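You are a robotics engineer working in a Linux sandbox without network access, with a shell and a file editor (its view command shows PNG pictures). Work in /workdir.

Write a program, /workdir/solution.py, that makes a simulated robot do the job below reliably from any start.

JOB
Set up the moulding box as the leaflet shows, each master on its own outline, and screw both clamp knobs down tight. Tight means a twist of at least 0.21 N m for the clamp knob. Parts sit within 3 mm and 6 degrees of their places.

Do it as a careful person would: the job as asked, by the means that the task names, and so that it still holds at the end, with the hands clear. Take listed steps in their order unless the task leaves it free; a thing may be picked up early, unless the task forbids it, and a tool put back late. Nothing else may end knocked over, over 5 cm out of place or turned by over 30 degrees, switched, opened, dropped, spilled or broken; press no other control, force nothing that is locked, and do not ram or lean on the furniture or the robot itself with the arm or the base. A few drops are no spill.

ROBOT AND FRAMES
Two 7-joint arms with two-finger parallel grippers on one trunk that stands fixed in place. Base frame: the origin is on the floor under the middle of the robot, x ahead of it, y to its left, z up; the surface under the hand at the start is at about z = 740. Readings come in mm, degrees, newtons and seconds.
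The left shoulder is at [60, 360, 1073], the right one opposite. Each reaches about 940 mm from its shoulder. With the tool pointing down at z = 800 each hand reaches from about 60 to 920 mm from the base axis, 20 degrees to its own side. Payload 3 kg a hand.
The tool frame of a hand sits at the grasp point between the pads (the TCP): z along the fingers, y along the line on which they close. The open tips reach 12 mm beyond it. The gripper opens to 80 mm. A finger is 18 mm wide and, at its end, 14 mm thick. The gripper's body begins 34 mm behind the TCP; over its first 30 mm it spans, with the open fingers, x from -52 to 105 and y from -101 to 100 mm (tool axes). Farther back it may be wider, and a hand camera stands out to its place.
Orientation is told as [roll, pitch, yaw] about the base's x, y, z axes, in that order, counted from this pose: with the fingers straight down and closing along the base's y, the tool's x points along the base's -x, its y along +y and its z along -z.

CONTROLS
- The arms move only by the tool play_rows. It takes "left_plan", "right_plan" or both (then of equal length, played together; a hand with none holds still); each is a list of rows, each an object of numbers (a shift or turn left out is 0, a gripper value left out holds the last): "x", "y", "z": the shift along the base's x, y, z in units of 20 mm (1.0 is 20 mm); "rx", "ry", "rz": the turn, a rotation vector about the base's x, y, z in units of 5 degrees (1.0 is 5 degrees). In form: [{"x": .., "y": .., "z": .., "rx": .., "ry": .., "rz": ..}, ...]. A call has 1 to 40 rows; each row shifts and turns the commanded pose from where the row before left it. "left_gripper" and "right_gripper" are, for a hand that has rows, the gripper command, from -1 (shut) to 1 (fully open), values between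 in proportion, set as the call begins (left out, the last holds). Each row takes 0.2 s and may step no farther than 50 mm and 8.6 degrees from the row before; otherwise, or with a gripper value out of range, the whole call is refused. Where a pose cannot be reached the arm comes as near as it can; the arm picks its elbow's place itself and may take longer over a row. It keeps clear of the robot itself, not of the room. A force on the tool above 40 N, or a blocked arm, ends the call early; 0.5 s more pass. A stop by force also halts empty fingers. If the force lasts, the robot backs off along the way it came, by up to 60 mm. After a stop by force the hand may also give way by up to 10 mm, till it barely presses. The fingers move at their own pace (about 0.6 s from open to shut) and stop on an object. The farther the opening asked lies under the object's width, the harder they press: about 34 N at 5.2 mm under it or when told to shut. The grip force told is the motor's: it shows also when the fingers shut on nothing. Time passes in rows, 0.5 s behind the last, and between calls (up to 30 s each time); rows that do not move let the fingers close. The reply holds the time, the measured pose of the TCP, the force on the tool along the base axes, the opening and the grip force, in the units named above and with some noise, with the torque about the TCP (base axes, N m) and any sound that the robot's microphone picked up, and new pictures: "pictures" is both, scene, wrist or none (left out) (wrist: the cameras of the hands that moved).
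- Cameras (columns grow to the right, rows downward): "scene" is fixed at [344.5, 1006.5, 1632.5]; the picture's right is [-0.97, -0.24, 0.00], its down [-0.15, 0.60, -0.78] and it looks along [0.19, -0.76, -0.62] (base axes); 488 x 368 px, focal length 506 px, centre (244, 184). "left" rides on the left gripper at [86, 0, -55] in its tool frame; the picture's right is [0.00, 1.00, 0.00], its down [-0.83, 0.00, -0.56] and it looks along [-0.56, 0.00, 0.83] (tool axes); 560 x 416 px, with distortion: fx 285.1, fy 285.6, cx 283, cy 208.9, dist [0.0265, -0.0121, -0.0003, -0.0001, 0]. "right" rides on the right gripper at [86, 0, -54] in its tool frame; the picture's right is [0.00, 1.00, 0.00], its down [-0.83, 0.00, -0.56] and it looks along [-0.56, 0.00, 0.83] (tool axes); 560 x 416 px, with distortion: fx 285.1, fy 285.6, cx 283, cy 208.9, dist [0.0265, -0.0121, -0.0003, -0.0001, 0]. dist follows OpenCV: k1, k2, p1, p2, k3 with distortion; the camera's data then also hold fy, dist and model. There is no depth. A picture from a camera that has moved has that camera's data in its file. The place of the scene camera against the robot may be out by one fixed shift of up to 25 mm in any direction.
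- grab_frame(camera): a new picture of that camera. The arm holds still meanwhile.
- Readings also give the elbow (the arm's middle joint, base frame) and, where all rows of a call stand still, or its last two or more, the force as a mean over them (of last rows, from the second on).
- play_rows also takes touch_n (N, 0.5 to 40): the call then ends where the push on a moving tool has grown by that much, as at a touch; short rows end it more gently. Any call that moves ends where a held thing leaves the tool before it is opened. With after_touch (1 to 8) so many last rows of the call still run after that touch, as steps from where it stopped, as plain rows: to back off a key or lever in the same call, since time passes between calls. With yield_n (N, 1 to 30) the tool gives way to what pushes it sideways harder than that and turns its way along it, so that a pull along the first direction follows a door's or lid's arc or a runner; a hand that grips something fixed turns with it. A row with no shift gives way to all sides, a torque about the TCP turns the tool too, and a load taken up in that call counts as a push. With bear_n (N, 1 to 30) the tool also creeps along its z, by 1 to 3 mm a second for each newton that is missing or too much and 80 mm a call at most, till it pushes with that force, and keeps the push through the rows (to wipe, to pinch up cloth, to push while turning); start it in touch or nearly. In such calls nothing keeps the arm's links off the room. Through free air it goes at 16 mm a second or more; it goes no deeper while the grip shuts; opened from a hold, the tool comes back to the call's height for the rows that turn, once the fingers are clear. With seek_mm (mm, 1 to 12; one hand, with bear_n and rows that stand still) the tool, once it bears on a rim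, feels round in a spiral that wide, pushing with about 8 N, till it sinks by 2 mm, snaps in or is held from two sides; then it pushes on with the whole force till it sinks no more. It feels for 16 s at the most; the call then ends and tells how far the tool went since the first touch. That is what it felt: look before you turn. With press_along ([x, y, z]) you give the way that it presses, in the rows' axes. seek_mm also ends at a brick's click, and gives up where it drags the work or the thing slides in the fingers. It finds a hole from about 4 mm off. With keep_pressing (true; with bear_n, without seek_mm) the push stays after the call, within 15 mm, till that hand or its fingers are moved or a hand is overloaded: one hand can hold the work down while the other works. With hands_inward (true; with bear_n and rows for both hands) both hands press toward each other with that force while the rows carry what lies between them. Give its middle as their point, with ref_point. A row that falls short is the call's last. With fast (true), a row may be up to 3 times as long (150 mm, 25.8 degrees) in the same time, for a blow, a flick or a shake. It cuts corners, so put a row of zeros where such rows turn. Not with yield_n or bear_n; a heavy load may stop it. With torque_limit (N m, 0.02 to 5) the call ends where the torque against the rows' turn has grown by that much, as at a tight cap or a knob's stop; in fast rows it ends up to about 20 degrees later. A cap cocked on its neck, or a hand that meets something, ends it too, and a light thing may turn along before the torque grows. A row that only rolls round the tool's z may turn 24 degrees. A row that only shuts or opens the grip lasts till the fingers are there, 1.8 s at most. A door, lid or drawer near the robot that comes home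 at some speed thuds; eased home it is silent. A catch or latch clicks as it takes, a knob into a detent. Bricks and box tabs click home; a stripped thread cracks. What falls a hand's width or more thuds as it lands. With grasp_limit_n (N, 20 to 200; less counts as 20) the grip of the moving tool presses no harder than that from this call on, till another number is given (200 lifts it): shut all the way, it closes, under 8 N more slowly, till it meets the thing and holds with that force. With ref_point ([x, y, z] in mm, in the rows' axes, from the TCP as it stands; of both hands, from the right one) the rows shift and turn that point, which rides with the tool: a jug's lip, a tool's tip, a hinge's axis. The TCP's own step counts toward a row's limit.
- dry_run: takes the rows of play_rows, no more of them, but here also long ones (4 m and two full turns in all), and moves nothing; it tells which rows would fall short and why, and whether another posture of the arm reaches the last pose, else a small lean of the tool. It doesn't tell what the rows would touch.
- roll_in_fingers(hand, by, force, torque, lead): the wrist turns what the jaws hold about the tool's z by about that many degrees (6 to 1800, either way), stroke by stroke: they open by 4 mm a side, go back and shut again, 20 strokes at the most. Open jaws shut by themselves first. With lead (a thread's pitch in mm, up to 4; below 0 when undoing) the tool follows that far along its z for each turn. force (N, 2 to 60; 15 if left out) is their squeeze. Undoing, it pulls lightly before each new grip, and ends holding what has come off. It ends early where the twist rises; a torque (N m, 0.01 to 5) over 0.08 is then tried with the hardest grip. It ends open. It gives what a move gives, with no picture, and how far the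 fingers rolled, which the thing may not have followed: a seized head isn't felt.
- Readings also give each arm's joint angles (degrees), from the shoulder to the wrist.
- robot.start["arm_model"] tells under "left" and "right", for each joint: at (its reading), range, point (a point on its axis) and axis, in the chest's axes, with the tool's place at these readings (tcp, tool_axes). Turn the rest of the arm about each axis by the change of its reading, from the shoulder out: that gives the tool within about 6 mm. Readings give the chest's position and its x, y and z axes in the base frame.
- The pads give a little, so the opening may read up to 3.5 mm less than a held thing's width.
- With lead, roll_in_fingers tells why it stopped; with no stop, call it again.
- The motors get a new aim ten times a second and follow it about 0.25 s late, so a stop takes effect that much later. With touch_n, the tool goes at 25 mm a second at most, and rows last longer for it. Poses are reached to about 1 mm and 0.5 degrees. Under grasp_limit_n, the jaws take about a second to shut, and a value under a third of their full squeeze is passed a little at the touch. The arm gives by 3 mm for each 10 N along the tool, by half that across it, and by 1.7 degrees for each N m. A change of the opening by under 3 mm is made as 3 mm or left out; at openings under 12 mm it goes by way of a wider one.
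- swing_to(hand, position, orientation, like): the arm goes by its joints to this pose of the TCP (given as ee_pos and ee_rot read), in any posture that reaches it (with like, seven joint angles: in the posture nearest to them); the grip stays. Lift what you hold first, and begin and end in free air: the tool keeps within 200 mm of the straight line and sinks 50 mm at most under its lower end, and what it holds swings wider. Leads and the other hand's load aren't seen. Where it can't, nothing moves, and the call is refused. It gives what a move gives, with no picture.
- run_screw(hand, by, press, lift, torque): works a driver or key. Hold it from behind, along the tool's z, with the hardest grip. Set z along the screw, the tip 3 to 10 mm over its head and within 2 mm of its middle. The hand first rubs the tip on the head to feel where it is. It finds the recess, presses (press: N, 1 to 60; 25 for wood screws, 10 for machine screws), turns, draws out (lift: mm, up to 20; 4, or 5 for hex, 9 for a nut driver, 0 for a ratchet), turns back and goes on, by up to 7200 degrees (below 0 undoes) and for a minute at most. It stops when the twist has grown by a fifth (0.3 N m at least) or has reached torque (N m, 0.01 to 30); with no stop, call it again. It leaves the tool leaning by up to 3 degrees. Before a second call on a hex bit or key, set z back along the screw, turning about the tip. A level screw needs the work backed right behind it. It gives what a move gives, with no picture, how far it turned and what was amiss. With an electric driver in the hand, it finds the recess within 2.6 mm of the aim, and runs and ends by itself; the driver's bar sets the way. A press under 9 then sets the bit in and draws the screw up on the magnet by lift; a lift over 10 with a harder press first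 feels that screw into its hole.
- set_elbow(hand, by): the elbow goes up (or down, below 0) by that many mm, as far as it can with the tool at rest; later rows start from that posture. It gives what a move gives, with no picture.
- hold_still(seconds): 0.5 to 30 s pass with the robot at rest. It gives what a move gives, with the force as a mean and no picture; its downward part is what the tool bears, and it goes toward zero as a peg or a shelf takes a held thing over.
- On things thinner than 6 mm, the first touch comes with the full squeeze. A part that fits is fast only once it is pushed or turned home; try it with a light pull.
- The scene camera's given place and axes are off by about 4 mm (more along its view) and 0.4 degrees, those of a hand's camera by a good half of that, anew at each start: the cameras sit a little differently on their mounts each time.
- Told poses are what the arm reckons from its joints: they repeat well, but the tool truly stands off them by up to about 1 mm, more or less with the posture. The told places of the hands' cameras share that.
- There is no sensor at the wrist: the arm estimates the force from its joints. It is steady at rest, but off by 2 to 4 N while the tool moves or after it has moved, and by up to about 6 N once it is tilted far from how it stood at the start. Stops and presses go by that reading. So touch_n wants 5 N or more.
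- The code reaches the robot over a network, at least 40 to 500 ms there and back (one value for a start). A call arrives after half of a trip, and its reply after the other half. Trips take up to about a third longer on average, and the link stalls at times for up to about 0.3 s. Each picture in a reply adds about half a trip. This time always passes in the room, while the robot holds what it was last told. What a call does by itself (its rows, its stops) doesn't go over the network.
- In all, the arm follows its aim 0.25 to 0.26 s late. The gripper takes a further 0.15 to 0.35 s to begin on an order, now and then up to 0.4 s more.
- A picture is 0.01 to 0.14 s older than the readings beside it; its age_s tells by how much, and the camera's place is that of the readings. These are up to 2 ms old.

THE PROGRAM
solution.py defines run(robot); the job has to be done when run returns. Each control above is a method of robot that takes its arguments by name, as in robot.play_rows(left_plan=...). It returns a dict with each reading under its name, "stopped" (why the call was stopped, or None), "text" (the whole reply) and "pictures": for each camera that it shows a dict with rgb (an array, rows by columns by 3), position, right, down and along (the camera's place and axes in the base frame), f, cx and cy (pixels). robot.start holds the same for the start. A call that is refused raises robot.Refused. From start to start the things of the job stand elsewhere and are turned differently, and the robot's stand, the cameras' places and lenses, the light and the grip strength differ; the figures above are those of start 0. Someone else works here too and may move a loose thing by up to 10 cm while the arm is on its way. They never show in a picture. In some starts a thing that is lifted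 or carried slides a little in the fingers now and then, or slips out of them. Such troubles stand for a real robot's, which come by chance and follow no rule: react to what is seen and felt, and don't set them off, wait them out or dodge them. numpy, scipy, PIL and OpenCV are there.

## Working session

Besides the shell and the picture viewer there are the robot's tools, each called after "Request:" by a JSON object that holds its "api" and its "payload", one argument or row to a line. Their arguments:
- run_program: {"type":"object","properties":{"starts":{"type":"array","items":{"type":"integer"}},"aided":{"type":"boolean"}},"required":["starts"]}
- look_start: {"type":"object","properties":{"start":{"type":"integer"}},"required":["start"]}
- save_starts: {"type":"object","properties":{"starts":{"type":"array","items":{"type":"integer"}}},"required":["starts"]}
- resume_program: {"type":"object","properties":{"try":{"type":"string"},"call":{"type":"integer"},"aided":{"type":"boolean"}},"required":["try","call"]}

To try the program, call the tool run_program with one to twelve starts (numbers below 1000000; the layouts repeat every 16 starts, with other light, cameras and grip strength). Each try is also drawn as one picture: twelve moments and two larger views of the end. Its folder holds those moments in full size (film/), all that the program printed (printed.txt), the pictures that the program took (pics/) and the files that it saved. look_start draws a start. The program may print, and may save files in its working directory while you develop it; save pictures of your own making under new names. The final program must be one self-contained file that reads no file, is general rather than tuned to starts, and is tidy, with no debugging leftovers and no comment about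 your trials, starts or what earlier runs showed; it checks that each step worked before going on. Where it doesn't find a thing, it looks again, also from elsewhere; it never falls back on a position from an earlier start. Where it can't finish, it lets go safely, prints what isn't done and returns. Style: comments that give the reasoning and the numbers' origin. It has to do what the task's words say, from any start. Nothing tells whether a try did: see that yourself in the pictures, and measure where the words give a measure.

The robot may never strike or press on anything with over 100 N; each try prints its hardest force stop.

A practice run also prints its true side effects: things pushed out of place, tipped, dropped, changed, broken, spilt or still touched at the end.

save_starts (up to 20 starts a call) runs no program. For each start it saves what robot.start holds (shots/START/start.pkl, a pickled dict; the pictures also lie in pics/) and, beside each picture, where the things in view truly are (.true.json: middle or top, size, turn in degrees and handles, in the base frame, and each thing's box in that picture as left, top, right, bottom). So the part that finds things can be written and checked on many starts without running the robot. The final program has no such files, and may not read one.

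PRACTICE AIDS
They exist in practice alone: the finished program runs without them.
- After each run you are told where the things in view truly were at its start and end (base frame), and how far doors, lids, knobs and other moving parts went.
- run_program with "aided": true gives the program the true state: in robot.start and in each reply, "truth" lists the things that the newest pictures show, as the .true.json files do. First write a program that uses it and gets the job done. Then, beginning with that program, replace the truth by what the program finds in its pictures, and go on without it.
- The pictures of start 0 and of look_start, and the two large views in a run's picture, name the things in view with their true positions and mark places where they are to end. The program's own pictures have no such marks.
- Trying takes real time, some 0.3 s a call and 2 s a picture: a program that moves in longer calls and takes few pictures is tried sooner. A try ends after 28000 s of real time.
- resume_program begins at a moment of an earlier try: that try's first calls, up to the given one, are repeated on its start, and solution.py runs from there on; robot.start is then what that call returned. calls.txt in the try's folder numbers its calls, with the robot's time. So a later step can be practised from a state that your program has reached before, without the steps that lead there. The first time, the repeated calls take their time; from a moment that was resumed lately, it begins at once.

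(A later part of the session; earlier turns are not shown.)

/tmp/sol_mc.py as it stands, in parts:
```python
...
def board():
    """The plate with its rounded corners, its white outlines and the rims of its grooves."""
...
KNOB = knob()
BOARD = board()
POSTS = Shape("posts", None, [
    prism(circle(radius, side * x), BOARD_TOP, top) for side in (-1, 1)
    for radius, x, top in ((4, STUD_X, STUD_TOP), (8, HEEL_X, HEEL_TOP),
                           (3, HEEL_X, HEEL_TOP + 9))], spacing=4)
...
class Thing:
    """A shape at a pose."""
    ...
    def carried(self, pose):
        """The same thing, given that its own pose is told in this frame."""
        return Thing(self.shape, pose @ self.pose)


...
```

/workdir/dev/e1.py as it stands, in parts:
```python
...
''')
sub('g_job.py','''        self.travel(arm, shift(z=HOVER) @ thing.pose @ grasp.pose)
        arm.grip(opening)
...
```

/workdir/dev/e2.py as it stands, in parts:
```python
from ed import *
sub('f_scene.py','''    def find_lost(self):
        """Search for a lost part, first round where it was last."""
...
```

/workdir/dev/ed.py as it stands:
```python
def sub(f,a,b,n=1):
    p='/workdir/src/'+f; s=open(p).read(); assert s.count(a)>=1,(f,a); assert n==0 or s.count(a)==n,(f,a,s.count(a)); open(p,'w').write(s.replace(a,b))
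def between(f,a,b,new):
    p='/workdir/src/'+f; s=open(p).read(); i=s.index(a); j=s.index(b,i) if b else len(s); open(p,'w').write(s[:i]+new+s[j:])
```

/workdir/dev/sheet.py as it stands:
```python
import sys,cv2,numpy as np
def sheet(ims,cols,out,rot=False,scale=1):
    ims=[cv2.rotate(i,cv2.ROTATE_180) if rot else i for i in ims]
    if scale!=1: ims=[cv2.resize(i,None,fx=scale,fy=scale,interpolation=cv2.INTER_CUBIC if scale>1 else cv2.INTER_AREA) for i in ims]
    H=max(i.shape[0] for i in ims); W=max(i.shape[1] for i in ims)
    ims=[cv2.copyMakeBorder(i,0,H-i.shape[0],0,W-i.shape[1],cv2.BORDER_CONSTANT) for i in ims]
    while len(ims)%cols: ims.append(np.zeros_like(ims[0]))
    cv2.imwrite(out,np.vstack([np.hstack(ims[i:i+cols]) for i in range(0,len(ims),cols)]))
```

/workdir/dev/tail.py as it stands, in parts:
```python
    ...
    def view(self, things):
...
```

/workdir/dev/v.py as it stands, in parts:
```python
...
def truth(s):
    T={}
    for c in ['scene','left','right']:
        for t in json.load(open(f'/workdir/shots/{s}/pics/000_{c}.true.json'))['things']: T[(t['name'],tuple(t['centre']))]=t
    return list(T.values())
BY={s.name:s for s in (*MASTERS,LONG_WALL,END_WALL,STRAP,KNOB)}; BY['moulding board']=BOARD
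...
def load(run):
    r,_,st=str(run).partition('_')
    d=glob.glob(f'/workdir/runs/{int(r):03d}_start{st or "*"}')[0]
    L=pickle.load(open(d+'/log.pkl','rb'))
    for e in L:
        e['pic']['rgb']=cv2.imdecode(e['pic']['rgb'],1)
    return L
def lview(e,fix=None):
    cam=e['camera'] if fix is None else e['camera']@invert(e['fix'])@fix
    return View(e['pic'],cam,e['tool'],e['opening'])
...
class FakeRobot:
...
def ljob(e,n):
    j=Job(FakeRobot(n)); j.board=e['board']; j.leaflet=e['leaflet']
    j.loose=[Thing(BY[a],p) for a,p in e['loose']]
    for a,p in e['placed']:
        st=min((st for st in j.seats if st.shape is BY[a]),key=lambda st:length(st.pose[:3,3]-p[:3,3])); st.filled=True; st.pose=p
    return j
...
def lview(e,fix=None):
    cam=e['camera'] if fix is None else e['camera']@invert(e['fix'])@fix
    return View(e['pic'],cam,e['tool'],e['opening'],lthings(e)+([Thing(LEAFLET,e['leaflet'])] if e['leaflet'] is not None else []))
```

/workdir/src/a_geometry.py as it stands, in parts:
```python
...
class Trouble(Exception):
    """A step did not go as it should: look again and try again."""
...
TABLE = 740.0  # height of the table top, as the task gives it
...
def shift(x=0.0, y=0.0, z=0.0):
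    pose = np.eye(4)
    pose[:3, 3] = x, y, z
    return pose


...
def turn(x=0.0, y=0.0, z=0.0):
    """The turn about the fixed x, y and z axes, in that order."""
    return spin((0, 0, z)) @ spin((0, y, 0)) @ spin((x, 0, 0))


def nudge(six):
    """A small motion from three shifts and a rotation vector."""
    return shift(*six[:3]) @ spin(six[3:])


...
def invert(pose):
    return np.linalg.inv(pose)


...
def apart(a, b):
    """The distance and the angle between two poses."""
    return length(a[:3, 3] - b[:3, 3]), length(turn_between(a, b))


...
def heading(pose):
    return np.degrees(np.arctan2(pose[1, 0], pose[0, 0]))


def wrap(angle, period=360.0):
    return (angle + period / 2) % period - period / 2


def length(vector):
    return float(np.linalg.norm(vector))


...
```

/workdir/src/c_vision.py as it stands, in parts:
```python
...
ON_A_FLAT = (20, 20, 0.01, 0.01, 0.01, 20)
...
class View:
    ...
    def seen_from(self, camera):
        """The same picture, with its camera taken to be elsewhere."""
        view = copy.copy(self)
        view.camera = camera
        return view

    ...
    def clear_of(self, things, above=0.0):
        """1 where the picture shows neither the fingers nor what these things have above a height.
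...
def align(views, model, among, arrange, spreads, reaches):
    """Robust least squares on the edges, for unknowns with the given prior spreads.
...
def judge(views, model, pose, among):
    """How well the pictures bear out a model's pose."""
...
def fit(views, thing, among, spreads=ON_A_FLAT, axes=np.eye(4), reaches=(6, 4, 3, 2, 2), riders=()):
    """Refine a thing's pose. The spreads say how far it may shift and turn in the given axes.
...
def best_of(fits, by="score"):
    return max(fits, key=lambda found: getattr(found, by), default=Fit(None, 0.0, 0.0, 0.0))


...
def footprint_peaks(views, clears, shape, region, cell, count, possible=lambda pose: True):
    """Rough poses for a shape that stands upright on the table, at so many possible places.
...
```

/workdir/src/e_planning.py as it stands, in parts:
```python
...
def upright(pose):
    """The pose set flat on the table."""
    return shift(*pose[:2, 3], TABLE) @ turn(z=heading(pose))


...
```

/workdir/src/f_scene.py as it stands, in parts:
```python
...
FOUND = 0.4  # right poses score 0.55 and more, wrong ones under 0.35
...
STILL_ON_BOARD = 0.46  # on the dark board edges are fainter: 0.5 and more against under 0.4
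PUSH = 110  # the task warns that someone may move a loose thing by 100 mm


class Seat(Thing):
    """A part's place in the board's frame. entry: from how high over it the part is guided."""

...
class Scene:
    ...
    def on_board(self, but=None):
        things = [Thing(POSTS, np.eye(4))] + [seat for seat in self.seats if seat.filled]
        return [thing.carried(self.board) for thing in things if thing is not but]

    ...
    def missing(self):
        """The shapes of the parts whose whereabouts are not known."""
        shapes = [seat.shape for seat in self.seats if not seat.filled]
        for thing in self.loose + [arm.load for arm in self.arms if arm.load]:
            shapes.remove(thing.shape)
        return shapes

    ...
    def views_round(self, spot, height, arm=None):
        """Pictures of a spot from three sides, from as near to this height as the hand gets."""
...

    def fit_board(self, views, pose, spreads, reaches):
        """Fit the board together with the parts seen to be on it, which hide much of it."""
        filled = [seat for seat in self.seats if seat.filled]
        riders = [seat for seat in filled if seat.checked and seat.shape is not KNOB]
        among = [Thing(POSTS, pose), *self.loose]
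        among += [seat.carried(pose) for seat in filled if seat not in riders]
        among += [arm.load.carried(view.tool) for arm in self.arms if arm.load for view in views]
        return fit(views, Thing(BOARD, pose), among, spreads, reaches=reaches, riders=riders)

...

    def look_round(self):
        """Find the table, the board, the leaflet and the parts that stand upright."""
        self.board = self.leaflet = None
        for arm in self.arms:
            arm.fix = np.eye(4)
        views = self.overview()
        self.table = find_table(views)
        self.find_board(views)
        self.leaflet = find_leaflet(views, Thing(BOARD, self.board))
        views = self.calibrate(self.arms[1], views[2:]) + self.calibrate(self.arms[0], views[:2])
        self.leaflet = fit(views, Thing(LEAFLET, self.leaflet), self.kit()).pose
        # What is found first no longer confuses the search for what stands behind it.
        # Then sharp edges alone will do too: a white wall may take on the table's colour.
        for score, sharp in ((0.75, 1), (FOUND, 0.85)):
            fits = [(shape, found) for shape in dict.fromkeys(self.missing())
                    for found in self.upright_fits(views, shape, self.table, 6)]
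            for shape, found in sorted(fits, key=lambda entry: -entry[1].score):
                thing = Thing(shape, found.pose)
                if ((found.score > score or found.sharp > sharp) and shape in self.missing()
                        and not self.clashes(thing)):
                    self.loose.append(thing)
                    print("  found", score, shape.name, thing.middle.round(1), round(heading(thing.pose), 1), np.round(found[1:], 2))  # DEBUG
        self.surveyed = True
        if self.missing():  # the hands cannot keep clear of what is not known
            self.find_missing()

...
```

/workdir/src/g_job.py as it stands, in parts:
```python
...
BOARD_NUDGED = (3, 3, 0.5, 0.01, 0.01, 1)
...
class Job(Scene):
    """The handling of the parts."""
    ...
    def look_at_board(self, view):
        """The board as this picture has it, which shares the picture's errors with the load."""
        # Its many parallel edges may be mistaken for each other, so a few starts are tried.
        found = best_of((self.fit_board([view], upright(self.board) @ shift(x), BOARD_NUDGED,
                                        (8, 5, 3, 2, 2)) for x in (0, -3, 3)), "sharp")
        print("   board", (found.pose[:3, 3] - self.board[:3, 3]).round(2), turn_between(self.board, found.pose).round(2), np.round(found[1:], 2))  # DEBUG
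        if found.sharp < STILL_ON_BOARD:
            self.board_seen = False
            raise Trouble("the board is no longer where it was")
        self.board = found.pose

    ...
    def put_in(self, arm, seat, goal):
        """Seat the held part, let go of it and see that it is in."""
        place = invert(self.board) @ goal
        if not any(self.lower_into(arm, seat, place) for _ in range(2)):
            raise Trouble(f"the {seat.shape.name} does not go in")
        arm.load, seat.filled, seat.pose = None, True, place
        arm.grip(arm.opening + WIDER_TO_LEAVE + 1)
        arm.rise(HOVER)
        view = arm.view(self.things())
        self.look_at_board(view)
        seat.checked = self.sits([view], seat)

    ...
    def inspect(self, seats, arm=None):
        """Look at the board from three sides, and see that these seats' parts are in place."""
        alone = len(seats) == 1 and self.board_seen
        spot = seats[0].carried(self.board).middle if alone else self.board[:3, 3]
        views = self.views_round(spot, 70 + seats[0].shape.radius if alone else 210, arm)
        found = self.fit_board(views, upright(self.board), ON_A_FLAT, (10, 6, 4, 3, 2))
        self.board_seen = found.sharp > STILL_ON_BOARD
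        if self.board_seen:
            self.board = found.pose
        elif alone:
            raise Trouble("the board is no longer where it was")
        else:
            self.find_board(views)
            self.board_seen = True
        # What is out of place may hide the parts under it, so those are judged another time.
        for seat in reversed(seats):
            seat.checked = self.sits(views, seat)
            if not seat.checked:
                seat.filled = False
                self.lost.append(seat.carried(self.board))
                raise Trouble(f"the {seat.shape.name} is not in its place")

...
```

```bash
cd /workdir/dev; export OMP_NUM_THREADS=1; cat > t62.py <<'E'
# doubtful single looks at the board: does a grid of starts find a false better one?
from v import *
import re
np.set_printoptions(suppress=True,linewidth=220,legacy="1.25",precision=2)
GRID=[shift(x,y) for x in range(-16,17,8) for y in (-8,0,8)]
for f in sorted(glob.glob('/workdir/runs/02[1-6]*/log.txt'))[int(sys.argv[1])::2]:
    want=[];pic=None
    for l in open(f):
        m=re.match(r'\s+\[pic (\d+)',l)
        if m: pic=int(m[1])
        if l.startswith('   board'):
            b=list(map(float,re.findall(r'\[([^\]]*)\]',l)[2].split()))
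            if b[0]<0.7: want.append(pic)
    if not want: continue
    d=f.split('/')[-2]; run=d[:3]+'_'+d[9:]; n=int(d[9:])
    try: L=load(run)
    except Exception: continue
    for i in want[:6]:
        e=L[i]; j=ljob(e,n%16); v=lview(e); arm=j.arms[e['hand']=='right']
        for s in j.seats: s.checked=s.filled
        if e['by']=='put_in':
            min((s for s in j.seats if s.filled),key=lambda s:length((j.board@s.pose)[:2,3]-e['tool'][:2,3])).checked=False
        if e['load']: arm.load=Thing(BY[e['load'][0]],e['load'][1])
        a=best_of((j.fit_board([v],upright(j.board)@shift(x),BOARD_NUDGED,(8,5,3,2,2)) for x in (0,-3,3)),'sharp')
        t0=time.time(); G=[j.fit_board([v],upright(a.pose)@g,BOARD_NUDGED,(8,5,3,2,2)) for g in GRID]
        far=best_of((g for g in G if apart(g.pose,a.pose)[0]>2),'sharp'); b=best_of(G,'sharp')
        print(run,i,e['by'],e['load'] and e['load'][0],'%.2f'%a.sharp,'grid %.2f'%b.sharp,(invert(a.pose)@b.pose)[:3,3].round(1),'best far %.2f'%far.sharp,'%.1fs'%(time.time()-t0),'<<<' if far.sharp>a.sharp-0.05 else '',flush=True)
E
python3 t62.py 0 > /tmp/o0 & python3 t62.py 1 > /tmp/o1; wait; cat /tmp/o0 /tmp/o1 | sort | awk '{print}' | cut -c1-130
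```

```text
021_289 17 lower_into frog master 0.64 grid 0.65 [ 0.4  0.  -0. ] best far 0.49 1.7s 
021_290 23 lower_into butterfly master 0.63 grid 0.63 [-0.   0.1  0. ] best far 0.54 1.7s 
021_293 26 lower_into butterfly master 0.68 grid 0.67 [ 0.2 -0.  -0. ] best far 0.56 1.5s 
021_295 12 lower_into butterfly master 0.64 grid 0.64 [-0.  0.  0.] best far 0.56 1.4s 
021_295 30 lower_into frog master 0.61 grid 0.60 [-0.  0. -0.] best far 0.56 2.2s <<<
021_295 31 put_in None 0.67 grid 0.68 [ 1.7 -0.3  0.2] best far 0.60 2.2s 
021_297 32 lower_into butterfly master 0.57 grid 0.57 [ 0. -0. -0.] best far 0.49 1.6s 
021_297 33 lower_into butterfly master 0.58 grid 0.58 [ 0.3 -0.6 -0.2] best far 0.51 1.9s 
021_297 34 put_in None 0.60 grid 0.58 [ 0.6 -0.7 -0.1] best far 0.55 1.5s 
021_301 19 lower_into butterfly master 0.68 grid 0.68 [-0.  0.  0.] best far 0.59 1.6s 
021_301 31 lower_into heart master 0.69 grid 0.69 [0. 0. 0.] best far 0.46 2.5s 
021_301 32 lower_into heart master 0.68 grid 0.68 [ 0.1 -0.   0. ] best far 0.43 2.3s 
021_301 33 put_in None 0.66 grid 0.66 [ 0.  0. -0.] best far 0.50 2.4s 
021_302 40 lower_into frog master 0.65 grid 0.65 [-0. -0. -0.] best far 0.47 1.8s 
021_302 44 lower_into long wall 0.67 grid 0.66 [-0. -0.  0.] best far 0.53 2.5s 
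022_303 22 lower_into heart master 0.66 grid 0.66 [-0. -0. -0.] best far 0.49 2.3s 
022_308 16 lower_into butterfly master 0.56 grid 0.65 [-0.9 -1.   0.6] best far 0.50 1.6s 
022_309 40 lower_into clamp strap 0.64 grid 0.64 [ 0. -0. -0.] best far 0.42 4.7s 
022_310 24 lower_into long wall 0.68 grid 0.68 [-0. -0. -0.] best far 0.52 2.4s 
022_310 40 lower_into clamp strap 0.68 grid 0.68 [-0.1 -0.   0. ] best far 0.49 4.5s 
022_311 12 lower_into butterfly master 0.67 grid 0.66 [ 0.  0. -0.] best far 0.61 1.5s 
022_311 20 lower_into frog master 0.66 grid 0.66 [-0.1  0.  -0. ] best far 0.49 2.1s 
022_311 21 put_in None 0.69 grid 0.68 [ 0.1 -0.   0. ] best far 0.59 2.1s 
022_312 12 lower_into heart master 0.69 grid 0.69 [-0.  0. -0.] best far 0.48 1.6s 
022_314 22 lower_into butterfly master 0.63 grid 0.62 [0. 0. 0.] best far 0.55 2.1s 
023_316 17 lower_into butterfly master 0.68 grid 0.69 [-0.5  0.   0. ] best far 0.52 1.7s 
023_316 21 lower_into frog master 0.68 grid 0.69 [ 0.  0. -0.] best far 0.54 2.1s 
023_316 22 put_in None 0.69 grid 0.68 [ 0.  0. -0.] best far 0.54 2.2s 
023_316 38 put_in None 0.38 grid 0.73 [ 0.7 -2.5  1.4] best far 0.73 4.4s <<<
023_318 37 put_in None 0.34 grid 0.77 [ 0.1 -8.4  0. ] best far 0.77 2.5s <<<
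023_319 31 lower_into butterfly master 0.66 grid 0.66 [-0. -0. -0.] best far 0.57 1.7s 
023_319 32 lower_into butterfly master 0.66 grid 0.66 [ 0.1 -0.  -0. ] best far 0.58 1.5s 
023_319 33 put_in None 0.69 grid 0.69 [ 0. -0. -0.] best far 0.59 1.5s 
023_321 17 lower_into frog master 0.62 grid 0.62 [-0.  0.  0.] best far 0.56 1.8s 
023_321 18 put_in None 0.69 grid 0.72 [ 0.7 -0.1  0.1] best far 0.61 1.9s 
023_325 21 put_in None 0.69 grid 0.69 [-0.  0.  0.] best far 0.51 1.9s 
023_329 17 lower_into frog master 0.59 grid 0.59 [0. 0. 0.] best far 0.55 1.7s <<<
023_329 18 put_in None 0.69 grid 0.69 [ 0. -0.  0.] best far 0.63 1.8s 
023_330 22 lower_into butterfly master 0.59 grid 0.59 [-0.  0. -0.] best far 0.54 2.1s <<<
023_330 23 put_in None 0.69 grid 0.69 [0. 0. 0.] best far 0.62 2.3s 
024_332 20 lower_into frog master 0.69 grid 0.69 [ 0.  0. -0.] best far 0.58 2.1s 
024_333 12 lower_into heart master 0.69 grid 0.69 [ 0.  0. -0.] best far 0.49 1.6s 
024_334 37 lower_into clamp strap 0.57 grid 0.57 [ 0. -0. -0.] best far 0.37 4.2s 
024_334 38 lower_into clamp strap 0.55 grid 0.55 [-0.  0.  0.] best far 0.52 3.8s <<<
024_334 39 put_in None 0.63 grid 0.63 [-0.1 -0.   0. ] best far 0.58 4.5s 
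024_335 22 lower_into heart master 0.66 grid 0.64 [-0.5 -0.  -0.1] best far 0.50 2.3s 
024_337 27 lower_into frog master 0.64 grid 0.67 [ 0.1 -0.1 -0.1] best far 0.54 1.6s 
024_337 31 lower_into butterfly master 0.66 grid 0.66 [ 0.  0. -0.] best far 0.48 2.1s 
024_340 16 lower_into butterfly master 0.61 grid 0.61 [ 0. -0. -0.] best far 0.59 1.6s <<<
024_340 17 put_in None 0.65 grid 0.65 [-5.3 -0.9  0.3] best far 0.65 1.7s <<<
024_341 16 lower_into heart master 0.68 grid 0.68 [ 0. -0.  0.] best far 0.46 1.9s 
024_341 19 put_in None 0.67 grid 0.67 [-0.  0. -0.] best far 0.55 1.9s 
026_349 11 lower_into heart master 0.51 grid 0.76 [-12.2  -0.1   0. ] best far 0.76 1.7s <<<
026_349 12 lower_into heart master 0.49 grid 0.69 [-11.7   0.1  -0. ] best far 0.69 1.6s <<<
026_349 13 lower_into heart master 0.53 grid 0.76 [-12.2  -0.1   0.1] best far 0.76 1.7s <<<
026_349 14 lower_into heart master 0.50 grid 0.70 [-11.7   0.1  -0. ] best far 0.70 1.6s <<<
026_349 17 lower_into heart master 0.51 grid 0.75 [-12.3  -0.1   0.1] best far 0.75 1.6s <<<
026_349 18 lower_into heart master 0.50 grid 0.71 [-11.7   0.1  -0. ] best far 0.71 1.6s <<<
```

```bash
cd /workdir/dev; export OMP_NUM_THREADS=1; python3 - <<'E'
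from ed import *
sub('f_scene.py','''PUSH = 110  # the task warns that someone may move a loose thing by 100 mm
''','''PUSH = 110  # the task warns that someone may move a loose thing by 100 mm
# The board's parallel edges may be taken for each other, so a fit that begins over 5 mm off may
# stay there. One of these shifts brings it near enough from as far as 20 mm.
OTHER_STARTS = [shift(x, y) for x in range(-16, 17, 8) for y in (-8, 0, 8)]
''')
between('f_scene.py','    def fit_board(','    def look_round(','''    def fit_board(self, views, starts, spreads=ON_A_FLAT, reaches=(10, 6, 4, 3, 2), by="sharp"):
        """Fit the board together with the parts seen to be on it, which hide much of it."""
        filled = [seat for seat in self.seats if seat.filled]
        riders = [seat for seat in filled if seat.checked and seat.shape is not KNOB]
        others = self.loose + [arm.load.carried(view.tool)
                               for arm in self.arms if arm.load for view in views]

        def fit_from(pose):
            on_it = [Thing(POSTS, pose)] + [s.carried(pose) for s in filled if s not in riders]
            return fit(views, Thing(BOARD, pose), others + on_it, spreads, reaches=reaches,
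                       riders=riders)

        found = best_of(map(fit_from, starts), by)
        if found.sharp < 0.75:  # a fit on the wrong edges is sharp by up to 0.65
            other = best_of((fit_from(upright(found.pose) @ start) for start in OTHER_STARTS), by)
            if other.sharp > found.sharp + 0.06:
                print("   BOARD HOP", (invert(found.pose) @ other.pose)[:3, 3].round(1), round(found.sharp, 2), round(other.sharp, 2))  # DEBUG
                return other
        return found

    def find_board(self, views):
        clears = [view.clear_of([]) for view in views]
        poses = footprint_peaks(views, clears, BOARD, self.table, 4, 3)
        if self.board is not None:  # pushed aside, it still lies the same way round
            poses = [pose @ turn(z=180 * (apart(pose, self.board)[1] > 90))
                     for pose in [upright(self.board), *poses]]
        found = self.fit_board(views, poses, by="score")
        print("  find board", found.pose[:3, 3].round(1), round(heading(found.pose), 1), np.round(found[1:], 2))  # DEBUG
        if found.score < FOUND / 2:  # low, as the cameras may not be calibrated yet
            raise Trouble("the board is not to be seen")
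        self.board = found.pose

    def calibrate(self, arm, far_views):
        """Find the camera's true place on the hand, from the board seen from several sides."""
        views = self.views_round(self.board[:3, 3], 175, arm) + far_views
        model, among = [Thing(BOARD, np.eye(4))], self.on_board()

        def fit_from(board):
            def arrange(unknowns, view):
                return (shift(*unknowns[:2]) @ board @ turn(z=unknowns[2]),
                        view.camera @ nudge(unknowns[3:]))

            # The task puts the mount's error at 2 to 3 mm and 0.25 degrees.
            unknowns = align(views, model, among, arrange,
                             (9, 9, 9, 3, 3, 4, 0.3, 0.3, 0.3), (8, 5, 3, 2, 2))
            pose, fix = arrange(unknowns, views[0])[0], nudge(unknowns[3:])
            fixed = [view.seen_from(view.camera @ fix) for view in views]
            return judge(fixed, model, pose, among), fix, fixed

        def best_from(starts):
            return max(map(fit_from, starts), key=lambda result: result[0].score)

        board = best_from(self.board @ start for start in OTHER_STARTS)[0].pose
        # Only from near do the outlines tell for sure which way round the board lies.
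        found, arm.fix, views = best_from((board, board @ turn(z=180)))
        print("  calibrate", arm.hand, (found.pose - self.board)[:2, 3].round(1), show_fix(arm.fix), np.round(found[1:], 2))  # DEBUG
        if found.score < 0.52:  # the right place scores 0.64 and more, a wrong one under 0.47
            raise Trouble("the board is not to be seen from near")
        self.board = found.pose
        return views

'''.replace('show_fix(arm.fix)','arm.fix[:3, 3].round(1)'))
sub('g_job.py','''        # Its many parallel edges may be mistaken for each other, so a few starts are tried.
        found = best_of((self.fit_board([view], upright(self.board) @ shift(x), BOARD_NUDGED,
                                        (8, 5, 3, 2, 2)) for x in (0, -3, 3)), "sharp")
''','''        starts = [upright(self.board) @ shift(x) for x in (0, -3, 3)]
        found = self.fit_board([view], starts, BOARD_NUDGED, (8, 5, 3, 2, 2))
''')
sub('g_job.py','self.fit_board(views, upright(self.board), ON_A_FLAT, (10, 6, 4, 3, 2))','self.fit_board(views, [upright(self.board)])')
E
cd ..; ./build.sh dev/tail.py; cd dev; cat > t63.py <<'E'
# survey on logs: board and calibration against the truth
from v import *
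import io,contextlib
np.set_printoptions(suppress=True,linewidth=200,legacy="1.25",precision=2)
D=sorted(glob.glob('/workdir/runs/0[12]*/log.pkl')); D=[d.split('/')[-2] for d in D if int(d.split('/')[-2][:3])>=16]
for d in D[int(sys.argv[1])::2]:
    run=d[:3]+'_'+d[9:]; L=load(run); n=int(d[9:]); j=Job(FakeRobot(n%16)); it=iter(L); j.find_missing=lambda:None
    if [e['by'] for e in L[:10]]!=['overview']*4+['views_round']*6: print(run,'skip'); continue
    def nv():
        e=dict(next(it)); e['loose']=[]; return lview(e,np.eye(4))
    j.overview=lambda:[nv() for _ in range(4)]; j.views_round=lambda *a:[nv() for _ in range(3)]
    out=io.StringIO(); t0=time.time()
    with contextlib.redirect_stdout(out):
        try: j.look_round()
        except Trouble as e: print('TROUBLE',e)
    t=[t for t in truth(n%16) if t['name']=='moulding board'][0]; P=shift(*t['centre'][:2],TABLE)@turn(z=t['yaw'])
    o=out.getvalue().splitlines()
    print(run,(invert(P)@j.board)[:2,3].round(1),round(wrap(heading(j.board)-t['yaw']),1),[l.split('[')[-1].split()[1] for l in o if 'calibrate' in l],'missing',[m.name for m in j.missing()],[l.strip() for l in o if 'HOP' in l or 'TROUBLE' in l],'%.0fs'%(time.time()-t0),flush=True)
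E
(timeout 570 python3 t63.py 0 > /tmp/o0 & timeout 570 python3 t63.py 1 > /tmp/o1; wait); cat /tmp/o0 /tmp/o1 | sort | cut -c1-170
```

```text
016_236 [-0.6  0.3] 0.4 ['0.68', '0.7'] missing [] [] 27s
016_237 [ 0.2 -1.3] 0.3 ['0.69', '0.69'] missing [] [] 29s
016_238 [ 0.8 -0.7] -0.3 ['0.71', '0.74'] missing [] [] 27s
016_239 [-0.   1.5] 0.3 ['0.75', '0.71'] missing [] [] 25s
016_240 [ 0.9 -0.2] -0.1 ['0.72', '0.7'] missing [] [] 24s
016_241 [-0.1  0.1] -0.3 ['0.71', '0.74'] missing [] [] 22s
016_242 [0.3 0.2] 0.1 ['0.74', '0.78'] missing [] [] 25s
016_243 [-0.9  0.1] 0.1 ['0.74', '0.77'] missing [] [] 22s
016_244 [-0.  -0.2] -0.0 ['0.75', '0.76'] missing [] [] 25s
016_245 [-0.8 -0.5] -0.1 ['0.71', '0.7'] missing [] [] 30s
016_246 [-0.9  0.2] -0.4 ['0.68', '0.68'] missing [] [] 33s
016_247 [ 0.3 -0.3] -0.5 ['0.72', '0.69'] missing [] [] 33s
017_248 [ 0.4 -0. ] 0.4 ['0.72', '0.75'] missing [] [] 29s
017_249 [ 2.6 -1.3] 0.2 ['0.7', '0.74'] missing [] [] 28s
017_250 [0.2 0.7] 0.4 ['0.73', '0.74'] missing [] [] 26s
017_251 [-0.6 -0.9] 0.2 ['0.76', '0.77'] missing [] [] 33s
017_252 [-0.4 -0.2] 0.5 ['0.71', '0.7'] missing [] [] 28s
017_253 [0.7 0.5] 0.3 ['0.73', '0.76'] missing [] [] 26s
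017_254 [0.  0.2] -0.3 ['0.68', '0.75'] missing [] [] 28s
017_255 [-0.3 -0.5] 0.1 ['0.72', '0.73'] missing [] [] 24s
017_256 [ 0.8 -0.5] -0.2 ['0.64', '0.71'] missing [] [] 28s
017_257 [ 0.1 -0.8] -0.4 ['0.72', '0.73'] missing [] [] 23s
017_258 [1.3 0.6] -0.1 ['0.69', '0.67'] missing [] [] 30s
017_259 [-0.9  0. ] 0.0 ['0.71', '0.75'] missing [] [] 23s
019_260 [-0.2 -0.8] -0.4 ['0.71', '0.69'] missing [] [] 32s
019_261 [-0.  -0.7] -0.2 ['0.7', '0.74'] missing [] [] 29s
019_262 [-0.4  0.2] -0.4 ['0.74', '0.77'] missing [] [] 31s
019_263 [-0.3 -0.2] -0.4 ['0.76', '0.78'] missing [] [] 32s
019_264 [-0.8  0. ] 0.5 ['0.69', '0.71'] missing [] [] 33s
019_265 [0.1 0.2] -0.0 ['0.71', '0.76'] missing [] [] 28s
019_266 [ 1.4 -0.3] 0.4 ['0.72', '0.72'] missing [] [] 29s
019_267 [ 0.9 -0.6] 0.1 ['0.73', '0.74'] missing [] [] 32s
019_268 [0.7 0.3] 0.0 ['0.68', '0.68'] missing [] [] 40s
019_269 [-0.4 -0.3] 0.5 ['0.73', '0.74'] missing [] [] 33s
019_270 [ 0.1 -0. ] -0.3 ['0.75', '0.78'] missing [] [] 27s
019_271 [-1.  -0.4] 0.1 ['0.73', '0.72'] missing [] ['BOARD HOP [-0.8  4.3  0. ] 0.43 0.63'] 32s
020_272 [-0.8 -0.4] -0.1 ['0.77', '0.78'] missing [] [] 30s
020_273 [ 0.  -1.1] -0.4 ['0.71', '0.72'] missing [] [] 32s
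020_275 [-1.2 -0. ] 0.0 ['0.75', '0.78'] missing [] [] 26s
```

```bash
cd /workdir/dev; export OMP_NUM_THREADS=1; sed -i 's/^for d in D\[int(sys.argv\[1\])::2\]:/for d in [d for d in D if d[9:] in sys.argv[1:]]:/' t63.py; (python3 t63.py 349 294 331 274 297 311 > /tmp/o0 & python3 t63.py 295 293 292 301 278 310 > /tmp/o1; wait); cat /tmp/o0 /tmp/o1 | sort | cut -c1-170; cd ..; cat src/e_planning.py
```

```text
020_274 [-0.5  0.4] 0.0 ['0.7', '0.75'] missing [] [] 36s
020_278 [-0.5  0.1] -0.4 ['0.68', '0.74'] missing [] [] 31s
021_292 [1.2 0.9] -0.3 ['0.7', '0.66'] missing [] [] 33s
021_293 [-0.  -0.2] -0.2 ['0.74', '0.77'] missing [] [] 30s
021_294 [ 0.4 -0.4] -0.5 ['0.7', '0.74'] missing [] [] 29s
021_295 [-0.  -0.5] -0.4 ['0.76', '0.78'] missing [] [] 35s
021_297 [0.1 0.9] -0.0 ['0.64', '0.71'] missing [] [] 35s
021_301 [ 0.  -0.9] 0.4 ['0.69', '0.66'] missing [] [] 32s
022_310 [ 0.8 -0.4] -0.5 ['0.68', '0.69'] missing [] [] 28s
022_311 [-0.5  0.6] -0.3 ['0.69', '0.71'] missing [] [] 31s
024_331 [-0.2 -0.2] -0.0 ['0.72', '0.73'] missing [] [] 36s
026_349 [-0.3 -0.6] 0.2 ['0.7', '0.68'] missing [] ['BOARD HOP [17.  -0.2 -0. ] 0.5 0.58'] 36s
# ---------------------------------------------------------------- planning

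Grasp = namedtuple("Grasp", "pose width cost")  # the TCP's pose in the part's frame
Plan = namedtuple("Plan", "cost arm grasp goal")  # goal: the pose in which the part is left
HOVER = 55.0  # from this high over a grasp, the camera has the part in mid-picture
WIDER_TO_TAKE, WIDER_TO_LEAVE = 12.0, 7.0
# Turns at which flat pads meet a master's outline squarely from both sides, best first.
FIRM_TURNS = {FROG: (0, 140, 45, 90, 20, 160), HEART: (30, 145, 90, 10, 42),
              BUTTERFLY: (0, 55, 125, 85)}
HANDY = np.array([540.0, 0.0])  # both arms reach this place on the table with ease


def cost_of(plan):
    return plan.cost if plan else np.inf


def hand_boxes(opening):
    """The hand as boxes (x0, x1, y0, y1, z0, z1) in the tool frame, from pictures of it."""
    boxes = [(-23, 23, -102, 102, -45, -34), (-30, 30, -103, 103, -112, -45),  # body
             (-53, -28, -20, 20, -83, -43), (28, 80, -7, 7, -100, -68),  # plug, camera's stalk
             (75, 108, -20, 20, -85, -47), (100, 117, -20, 20, -80, -56),  # camera
             (-48, 48, -103, 98, -155, -112), (-55, 55, -55, 55, -290, -155)]  # wrist
    for inner, outer, z0, z1 in ((0, 14, -7, 12), (2, 21, -17, -7), (8, 27, -34, -17)):
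        boxes += [(-10, 10, opening / 2 + inner, opening / 2 + outer, z0, z1),
                  (-10, 10, -opening / 2 - outer, -opening / 2 - inner, z0, z1)]
    return np.array(boxes, float).reshape(-1, 3, 2)


def box_distance(points, boxes):
    """The least distance from any of the points to any of the boxes."""
    if len(points) == 0:
        return np.inf
    outside = np.maximum(boxes[:, None, :, 0] - points, points - boxes[:, None, :, 1])
    return float(np.sqrt((np.maximum(outside, 0) ** 2).sum(2).min()))


def lowest(pose, opening, load=None):
    """The height of the lowest point of the hand and of its load."""
    height = pose[2, 3] + (hand_boxes(opening) * pose[2, :3, None]).min(2).sum(1).min()
    return min(height, load.carried(pose).corners[:, 2].min()) if load else height


def sag(shape):
    """How far a slide in the fingers, of some 4 mm and 8 degrees, lowers a part's far end."""
    return 4 + 0.14 * shape.radius


def on_table(shape, pose):
    """The pose raised or lowered so that the shape touches the table."""
    return shift(z=TABLE - moved(pose, shape.corners)[:, 2].min()) @ pose


def upright(pose):
    """The pose set flat on the table."""
    return shift(*pose[:2, 3], TABLE) @ turn(z=heading(pose))


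def at_rest(shape, pose):
    """The nearest pose in which the shape lies on a face, or on its rim, on the bare table."""
    up = pose[2, :3]
    if shape in WALLS or shape is STRAP or abs(up[2]) > 0.7:
        up = np.sign(up) * (np.arange(3) == np.abs(up).argmax())
    else:
        up = unit(up * (1, 1, 0))
    return on_table(shape, about(moved(pose, shape.middle), upended(pose[:3, :3] @ up)) @ pose)


def stands(thing):
    """Whether a part is upright on the table, which tells its height exactly."""
    return np.allclose(thing.pose, upright(thing.pose), atol=0.05)


class Room:
    """The things that the hand has to keep clear of, as a cloud of points."""

    def __init__(self, things):
        self.points = np.vstack([np.zeros((0, 3))]
                                + [moved(thing.pose, thing.shape.skin) for thing in things])

    def gap_to(self, thing):
        return box_distance(moved(invert(thing.pose), self.points), thing.shape.bounds[None])

    def clearance(self, arm, pose, opening, load=None):
        """The gap between these things and the hand with its load, up to 30 mm."""
        points = self.points[self.points[:, 2] > lowest(pose, opening, load) - 30]
        points = points[np.abs(points[:, :2] - pose[:2, 3]).max(1) < 380]
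        local, boxes = moved(invert(pose), points), hand_boxes(opening)
        near = ((local > boxes[..., 0].min(0) - 30) & (local < boxes[..., 1].max(0) + 30)).all(1)
        gap = min(30, box_distance(local[near], boxes))
        if len(points):  # the wrist's housing is a ball of some 65 mm
            gap = min(gap, np.linalg.norm(points - arm.posture(pose).wrist, axis=1).min() - 65)
        if load:
            gap = min(gap, box_distance(moved(invert(load.pose), local), load.shape.bounds[None]))
        return gap

    def access(self, arm, pose, opening):
        """What it costs to come straight down to a pose and to leave it; inf if it can't be."""
        column = [shift(z=height) @ pose for height in (0, 20, HOVER, 90)]
        if lowest(pose, opening) < TABLE + 1 or not all(map(arm.reaches, column[::3])):
            return np.inf
        gaps = []
        for at in column:
            gaps.append(self.clearance(arm, at, opening))
            if gaps[-1] < 1.2:
                return np.inf
        posture = arm.posture(pose)
        across = ramp(-arm.side * arm.bearing(pose[:3, 3]), 30, 60)  # over to the other side
        failures = sum(np.less(apart(pose, other), (70, 8)).all() for other in arm.shunned)
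        return (10 / min(gaps) + 4 * ramp(gaps[-1], 20, 5) + 40 / posture.slack
                + (posture.twist / 130) ** 4 + 2 * across + 6 * failures)

    def route(self, arm, goal):
        """Corners of a free way to the goal: up, across and down.

        It runs as low as it safely can, but always higher than a standing
        wall, as loose things may have been moved. Where the leaflet is in the
        way, it draws back toward the shoulder first.
        """
        def drawn_back(pose, by):
            inward = (arm.shoulder - pose[:3, 3]) * (1, 1, 0)
            return shift(*inward * min(by / length(inward), 0.35)) @ pose

        ends = (arm.pose, goal)
        hand = (arm.opening, arm.load and arm.load.carried(shift(z=sag(arm.load.shape) - 5)))
        if length((goal - arm.pose)[:2, 3]) < 8 and apart(*ends)[1] < 8:  # just up or down
            return [goal]
        needed = min(10, *(self.clearance(arm, shift(z=HOVER) @ end, *hand) - 1 for end in ends))
        for back, level in itertools.product((0, 70, 150, 240), (56, 76, 96, 120, 170, 240)):
            high = [shift(z=max(0, TABLE + level - lowest(end, *hand))) @ end for end in ends]
            across = [high[0], *(drawn_back(at, back) for at in high if back), high[1]]
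            way = itertools.chain(*(arm.line(a, b, 15) for a, b in zip(across, across[1:])))
            if all(arm.posture(at).slack > 0.5 and lowest(at, *hand) > TABLE + 50
                   and self.clearance(arm, at, *hand) > needed for at in way):
                corners = [*across, goal]
                return [b for a, b in zip([ends[0]] + corners, corners)
                        if not np.allclose(a, b)] or [goal]
        raise Trouble("there is no free way for the hand")


def pinch(shape, frame):
    """A frame moved midway between pads that close along its y, and their distance then."""
    points = moved(invert(frame), shape.edges[0])
    touched = points[np.abs(points[:, 0]) < 9, 1]
    width = 32.0 if shape is KNOB else np.ptp(touched)  # pads meet the knob's lobes
    return frame @ shift(y=(touched.min() + touched.max()) / 2), width


def seating_grasps(shape):
    """The grasps from above with which a part can be put in its seat."""
    # Each spot: the part's turn under the hand, x along the pads, the TCP's height, a cost.
    leans = (0, 10, -10, 20, -20, 30, -30)
    if shape is LONG_WALL:
        # Taken off its middle, the notch that is nearer to the camera is in the picture.
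        spots = [(yaw, x, 36, cost) for yaw in (0, 180)
                 for x, cost in ((-25, 0), (-45, 2), (25, 3), (-65, 5))]
    elif shape is END_WALL:
        # Off its middle and high up, or the hand would meet the stud beside it.
        spots = [(yaw, x, z, abs(x) / 50 + z / 10 - 4)
                 for yaw in (0, 180) for x in (0, -20, 20) for z in (40, 43)]
    elif shape is STRAP:
        spots = [(yaw, x * sign, 0, cost) for yaw, sign in ((0, 1), (180, -1))
                 for x, cost in ((2, 0), (-8, 1), (16, 2))]
    elif shape is KNOB:
        # It is turned about the tool's axis, so the hand leans no more than the pads give.
        spots, leans = [(yaw, 0, 15, 0) for yaw in range(0, 360, 60)], (0, 3, -3)
    else:
        spots = [(yaw + half, 0, 14, rank / 2) for half in (0, 180)
                 for rank, yaw in enumerate(FIRM_TURNS[shape])]
    found = []
    for yaw, x, z, cost in spots:
        frame, width = pinch(shape, turn(z=yaw) @ shift(x))
        for lean in leans:
            # The lowest corner of the pads stays 1.6 mm over the part's underside.
            z_tips = 1.6 + 12 * np.cos(np.radians(lean)) + 10 * np.sin(np.radians(abs(lean)))
            pose = frame @ shift(z=max(z, z_tips)) @ turn(y=lean) @ DOWN
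            found.append(Grasp(pose, width, cost + abs(lean) / 5 + (shape is KNOB) * abs(lean)))
    return found


def ways_to_seat(room, arms, shape, pose, wider=WIDER_TO_LEAVE):
    """The hands and grasps with which a part can be left at this pose, cheapest first."""
    ways = [Plan(grasp.cost + room.access(arm, pose @ twin @ grasp.pose, grasp.width + wider),
                 arm, grasp, pose @ twin)
            for grasp in seating_grasps(shape) for arm in arms for twin in shape.twins]
    return sorted((way for way in ways if way.cost < np.inf), key=cost_of)


def seating_plan(room, thing, ways):
    """The best of these ways, given that the part has to be taken where it is. Or None."""
    best = None
    for way in ways if tilt(thing.pose) < 25 else ():
        if way.cost + 1 >= cost_of(best):
            break
        cost = way.cost + room.access(way.arm, thing.pose @ way.grasp.pose,
                                      way.grasp.width + WIDER_TO_TAKE)
        if cost < cost_of(best):
            best = way._replace(cost=cost)
    return best


def pinches(thing, as_it_lies):
    """Frames on a part for the middle between the pads, with y as the closing line."""
    shape = thing.shape
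    if shape in WALLS:
        out = 70 if shape is LONG_WALL else 22  # as near to an end as the notch allows
        frames = [shift(x, 0, z) for x in (0, -out, out) for z in (10, 36)]
        frames += [shift(x, y, 0) @ turn(x=90) for x in (-out, out) for y in (-3, 3)]
    elif shape is STRAP:
        frames = [shift(x, 0, z) for x in (2, -10, 20) for z in (2, 8)]
        frames += [shift(0, y, z) @ turn(z=90) for y in (-4, 4) for z in (2, 8)]
    else:
        yaws = FIRM_TURNS.get(shape, range(0, 180, 15))
        if 30 < tilt(thing.pose) < 150:  # on its edge, just one line across its outline is level
            level = np.degrees(np.arctan2(thing.pose[2, 1], thing.pose[2, 0]))
            yaws = [level, *(yaw for yaw in FIRM_TURNS.get(shape, ())
                             if 5 < abs(wrap(yaw - level, 180)) < 25)]
        frames = [turn(z=yaw) @ shift(z=z) for yaw in yaws
                  for z in ((8, 13) if shape is KNOB else (4, 8, 12))]
    if as_it_lies and shape not in WALLS:  # by its faces it can be carried, though not laid flat
        frames.append(turn(x=90, z=FIRM_TURNS.get(shape, [0])[0]))
    return [pinch(shape, frame) for frame in frames]


def next_rests(thing, frame):
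    """How a part, pinched in this frame, can be stood: (its direction that is up, a cost).

    The hand can turn a part by a quarter turn at most, about the closing line.
    So a part that is upside down first goes on its edge, and a wall that lies
    flat, which the pads can take only by its edges, first goes on its end.
    """
    shape, closing = thing.shape, frame[:3, 1]
    if abs(closing[2]) < 0.5 and tilt(thing.pose) < 115:
        # A low part that is let go at a slant just falls flat.
        slants = (0,) if shape in WALLS else (0, -10, 10, -20, 20, -30, 30)
        return [(moved(spin(slant * closing), UP), abs(slant) / 6) for slant in slants]
    slants = (0,) if shape in WALLS else (0, -4, 4, -8, 8)
    return [(moved(spin(slant * closing), side * frame[:3, 0]), 8 + abs(slant) / 2)
            for side in (-1, 1) for slant in slants]


def turning_grasps(thing, as_it_lies=False):
    """Grasps with which a part can be brought nearer to upright: (grasp, what is then up)."""
    found, now_up = [], thing.pose[2, :3]
    same = [(at_rest(thing.shape, thing.pose)[2, :3], 0)]
    for frame, width in pinches(thing, as_it_lies):
        closing, anchor = frame[:3, 1], frame[:3, 3]
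        if abs(closing @ now_up) > 0.6:
            continue
        opening = width + WIDER_TO_TAKE
        level = unit(np.cross(closing, now_up))
        # Pads that meet a master askew roll it over the table till they meet it squarely.
        askew = min((abs(wrap(yaw - heading(frame), 180))
                     for yaw in FIRM_TURNS.get(thing.shape, ())), default=0)
        for (up, cost), side, lean, depth in itertools.product(
                same if as_it_lies else next_rests(thing, frame),
                (-1, 1), range(-40, 60, 5), (2.5, 9)):
            pose = np.eye(4)
            pose[:3, :3] = np.c_[side * level, side * closing, np.cross(level, closing)]
            pose = pose @ turn(y=lean) @ DOWN
            lean_then = np.degrees(np.arccos(np.clip(-pose[:3, 2] @ up, -1, 1)))
            no_gain = up[2] < 0.8 and up @ now_up > 0.9
            if lean_then > 60 or (no_gain and not as_it_lies):
                continue
            # Start with the anchor well on the pads, then keep the hand off the table.
            pose[:3, 3] = anchor - depth * pose[:3, 2]
            rest = on_table(thing.shape, upended(up))
            for stand, margin in ((thing.pose, 1.6), (rest, 2.6)):
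                pose[:3, 3] += stand[2, :3] * max(0, TABLE + margin - lowest(stand @ pose, opening))
            x, _, z = moved(invert(pose), anchor)
            if not (abs(x) < 7.5 and z < 10):
                continue
            # Pads that end short of a rounded part's widest place slide off it.
            skin = moved(invert(pose), thing.shape.skin)
            across = skin[(np.abs(skin[:, 0]) < 9) & (skin[:, 2] < 9), 1]
            full = thing.shape not in MASTERS or np.ptp(across) > width - 0.5
            if full and box_distance(skin, hand_boxes(opening + 8)) > 2:
                cost += (abs(lean) + lean_then + length(anchor - thing.shape.middle)) / 20
                cost += (x ** 2 + (z - 2.5) ** 2) / 25 + (askew / 7) ** 2
                found.append((Grasp(pose, width, cost), up))
    return sorted(found, key=lambda entry: entry[0].cost)


def from_edge(table, points):
    """How far within the table's outline the outermost of these points is."""
    points = np.atleast_2d(points)[:, :2]
    return min((points - table.min(0)).min(), (table.max(0) - points).min())


def free_spots(room, table, around):
    """Places on the table, with a cost: those around a point and with room are cheap."""
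    spots = []
    for spot in itertools.product(*map(np.arange, table.min(0), table.max(0), (30, 30))):
        free = min(np.linalg.norm(room.points[:, :2] - spot, axis=1).min(), from_edge(table, spot))
        if free > 40:
            spots.append((length(spot - around[:2]) / 70 + 400 / min(free, 130), spot))
    return sorted(spots, key=lambda entry: entry[0])


def resting_plan(room, table, arm, thing, grasp, up, around, cost_after=lambda goal: 0):
    """Where on the table this arm can best stand a part that it holds so, with `up` up."""
    shape = thing.shape
    rest = on_table(shape, upended(up))
    # Where the finger tips stand out under the part, it is let go that much higher.
    lift = max(0, TABLE + 1.5 - lowest(rest @ grasp.pose, grasp.width + WIDER_TO_TAKE))
    rest = shift(*-moved(rest, shape.middle)[:2], lift) @ rest
    plans = []
    for spot_cost, spot in free_spots(room, table, around)[:150]:
        stood = [Thing(shape, shift(*spot) @ turn(z=yaw) @ rest) for yaw in range(0, 360, 30)]
        here = [Plan(spot_cost + apart(one.pose, thing.pose)[1] / 120
                     + room.access(arm, one.pose @ grasp.pose, grasp.width + WIDER_TO_TAKE),
                     arm, grasp, one.pose)
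                for one in stood if from_edge(table, one.corners) > 30 and room.gap_to(one) > 22]
        plans += sorted((plan for plan in here if plan.cost < np.inf), key=cost_of)[:4]
        if len(plans) >= 100:
            break
    # Working out what comes after is slow, so only the likeliest are followed up.
    best = None
    for rank, plan in enumerate(sorted(plans, key=cost_of)[:40]):
        if best and (rank >= 12 or plan.cost + 4 >= best.cost):
            break
        cost = plan.cost + cost_after(plan.goal)
        if cost < cost_of(best):
            best = plan._replace(cost=cost)
    return best


def turning_plan(room, arms, thing, table, ways):
    """The best way to stand a part elsewhere, more upright, so that the work can go on.

    Where there is no room to turn it, it is first carried into the open as it lies.
    """
    def takes(part, count, as_it_lies=False):
        found = []
        for grasp, up in turning_grasps(part, as_it_lies):
            if len(found) == count and grasp.cost + 1 >= found[-1][0]:
                break
            found += [(grasp.cost + room.access(arm, part.pose @ grasp.pose,
                                                grasp.width + WIDER_TO_TAKE), arm, grasp, up)
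                      for arm in arms]
            found = [one for one in sorted(found, key=lambda one: one[0])[:count]
                     if one[0] < np.inf]
        return found

    def cost_after(goal):
        if tilt(goal) < 45:
            return cost_of(seating_plan(room, Thing(thing.shape, upright(goal)), ways))
        return min((one[0] for one in takes(Thing(thing.shape, goal), 1)), default=np.inf)

    for as_it_lies in (False, True) if ways else ():
        for cost, arm, grasp, up in takes(thing, 5, as_it_lies):
            plan = resting_plan(room, table, arm, thing, grasp, up, HANDY, cost_after)
            if plan:
                return plan._replace(cost=cost + plan.cost)
    return None
```

```bash
cd /workdir/dev; python3 - <<'E'
from ed import *
sub('g_job.py','''for _ in range(2)):
            raise Trouble(f"the {seat.shape.name} does not go in")''','''for _ in range(2)):
            arm.shunned.append(arm.pose)  # another grasp will see the seat from another side
            raise Trouble(f"the {seat.shape.name} does not go in")''')
sub('f_scene.py','''            on_it = [Thing(POSTS, pose)] + [s.carried(pose) for s in filled if s not in riders]
            return fit(views, Thing(BOARD, pose), others + on_it, spreads, reaches=reaches,
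                       riders=riders)
''','''            among = [Thing(POSTS, pose), *others]
            among += [seat.carried(pose) for seat in filled if seat not in riders]
            return fit(views, Thing(BOARD, pose), among, spreads, reaches=reaches, riders=riders)
''')
E
cd ..
./build.sh; python3 -m py_compile solution.py; awk 'length>100' solution.py | wc -l; grep -c DEBUG solution.py; grep -n "print(" solution.py; sed -n 1,60p solution.py
```

```text
0
0
2102:                    print(f"Trouble: {trouble}.")
2111:                print(f"Trouble: {trouble}.")
2123:            print(f"Not done: one {seat.shape.name} is not {lack}.")
"""Set up the moulding box: masters, long walls, end walls, clamp straps, clamp knobs.

The hands' cameras find everything, by fitting the outlines of measured models
to the edges in the pictures. Each part is looked at closely before it is taken,
seen in one picture together with the board before it is lowered, lowered by
touch, and looked at again when the fingers have let go. Whatever has been moved
or has fallen is searched for, stood upright and put in anew.

Lengths are in mm, angles in degrees, poses are 4 x 4 matrices.
"""
import copy
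import itertools
from collections import namedtuple

import cv2
import numpy as np
from scipy.ndimage import gaussian_filter, maximum_filter
from scipy.spatial.transform import Rotation


class Trouble(Exception):
    """A step did not go as it should: look again and try again."""


class NotFound(Trouble):
    """A search or a plan came to nothing, which is seldom better the next time."""


# ---------------------------------------------------------------- geometry

TABLE = 740.0  # height of the table top, as the task gives it
UP = np.array([0.0, 0.0, 1.0])


def shift(x=0.0, y=0.0, z=0.0):
    pose = np.eye(4)
    pose[:3, 3] = x, y, z
    return pose


def spin(vector):
    """The turn by a rotation vector in degrees."""
    pose = np.eye(4)
    pose[:3, :3] = cv2.Rodrigues(np.radians(np.asarray(vector, float)))[0]
    return pose


def turn(x=0.0, y=0.0, z=0.0):
    """The turn about the fixed x, y and z axes, in that order."""
    return spin((0, 0, z)) @ spin((0, y, 0)) @ spin((x, 0, 0))


def nudge(six):
    """A small motion from three shifts and a rotation vector."""
    return shift(*six[:3]) @ spin(six[3:])


def turn_between(a, b):
    """The rotation vector, in base axes, that takes pose a to pose b."""
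    return np.degrees(Rotation.from_matrix(b[:3, :3] @ a[:3, :3].T).as_rotvec())
```

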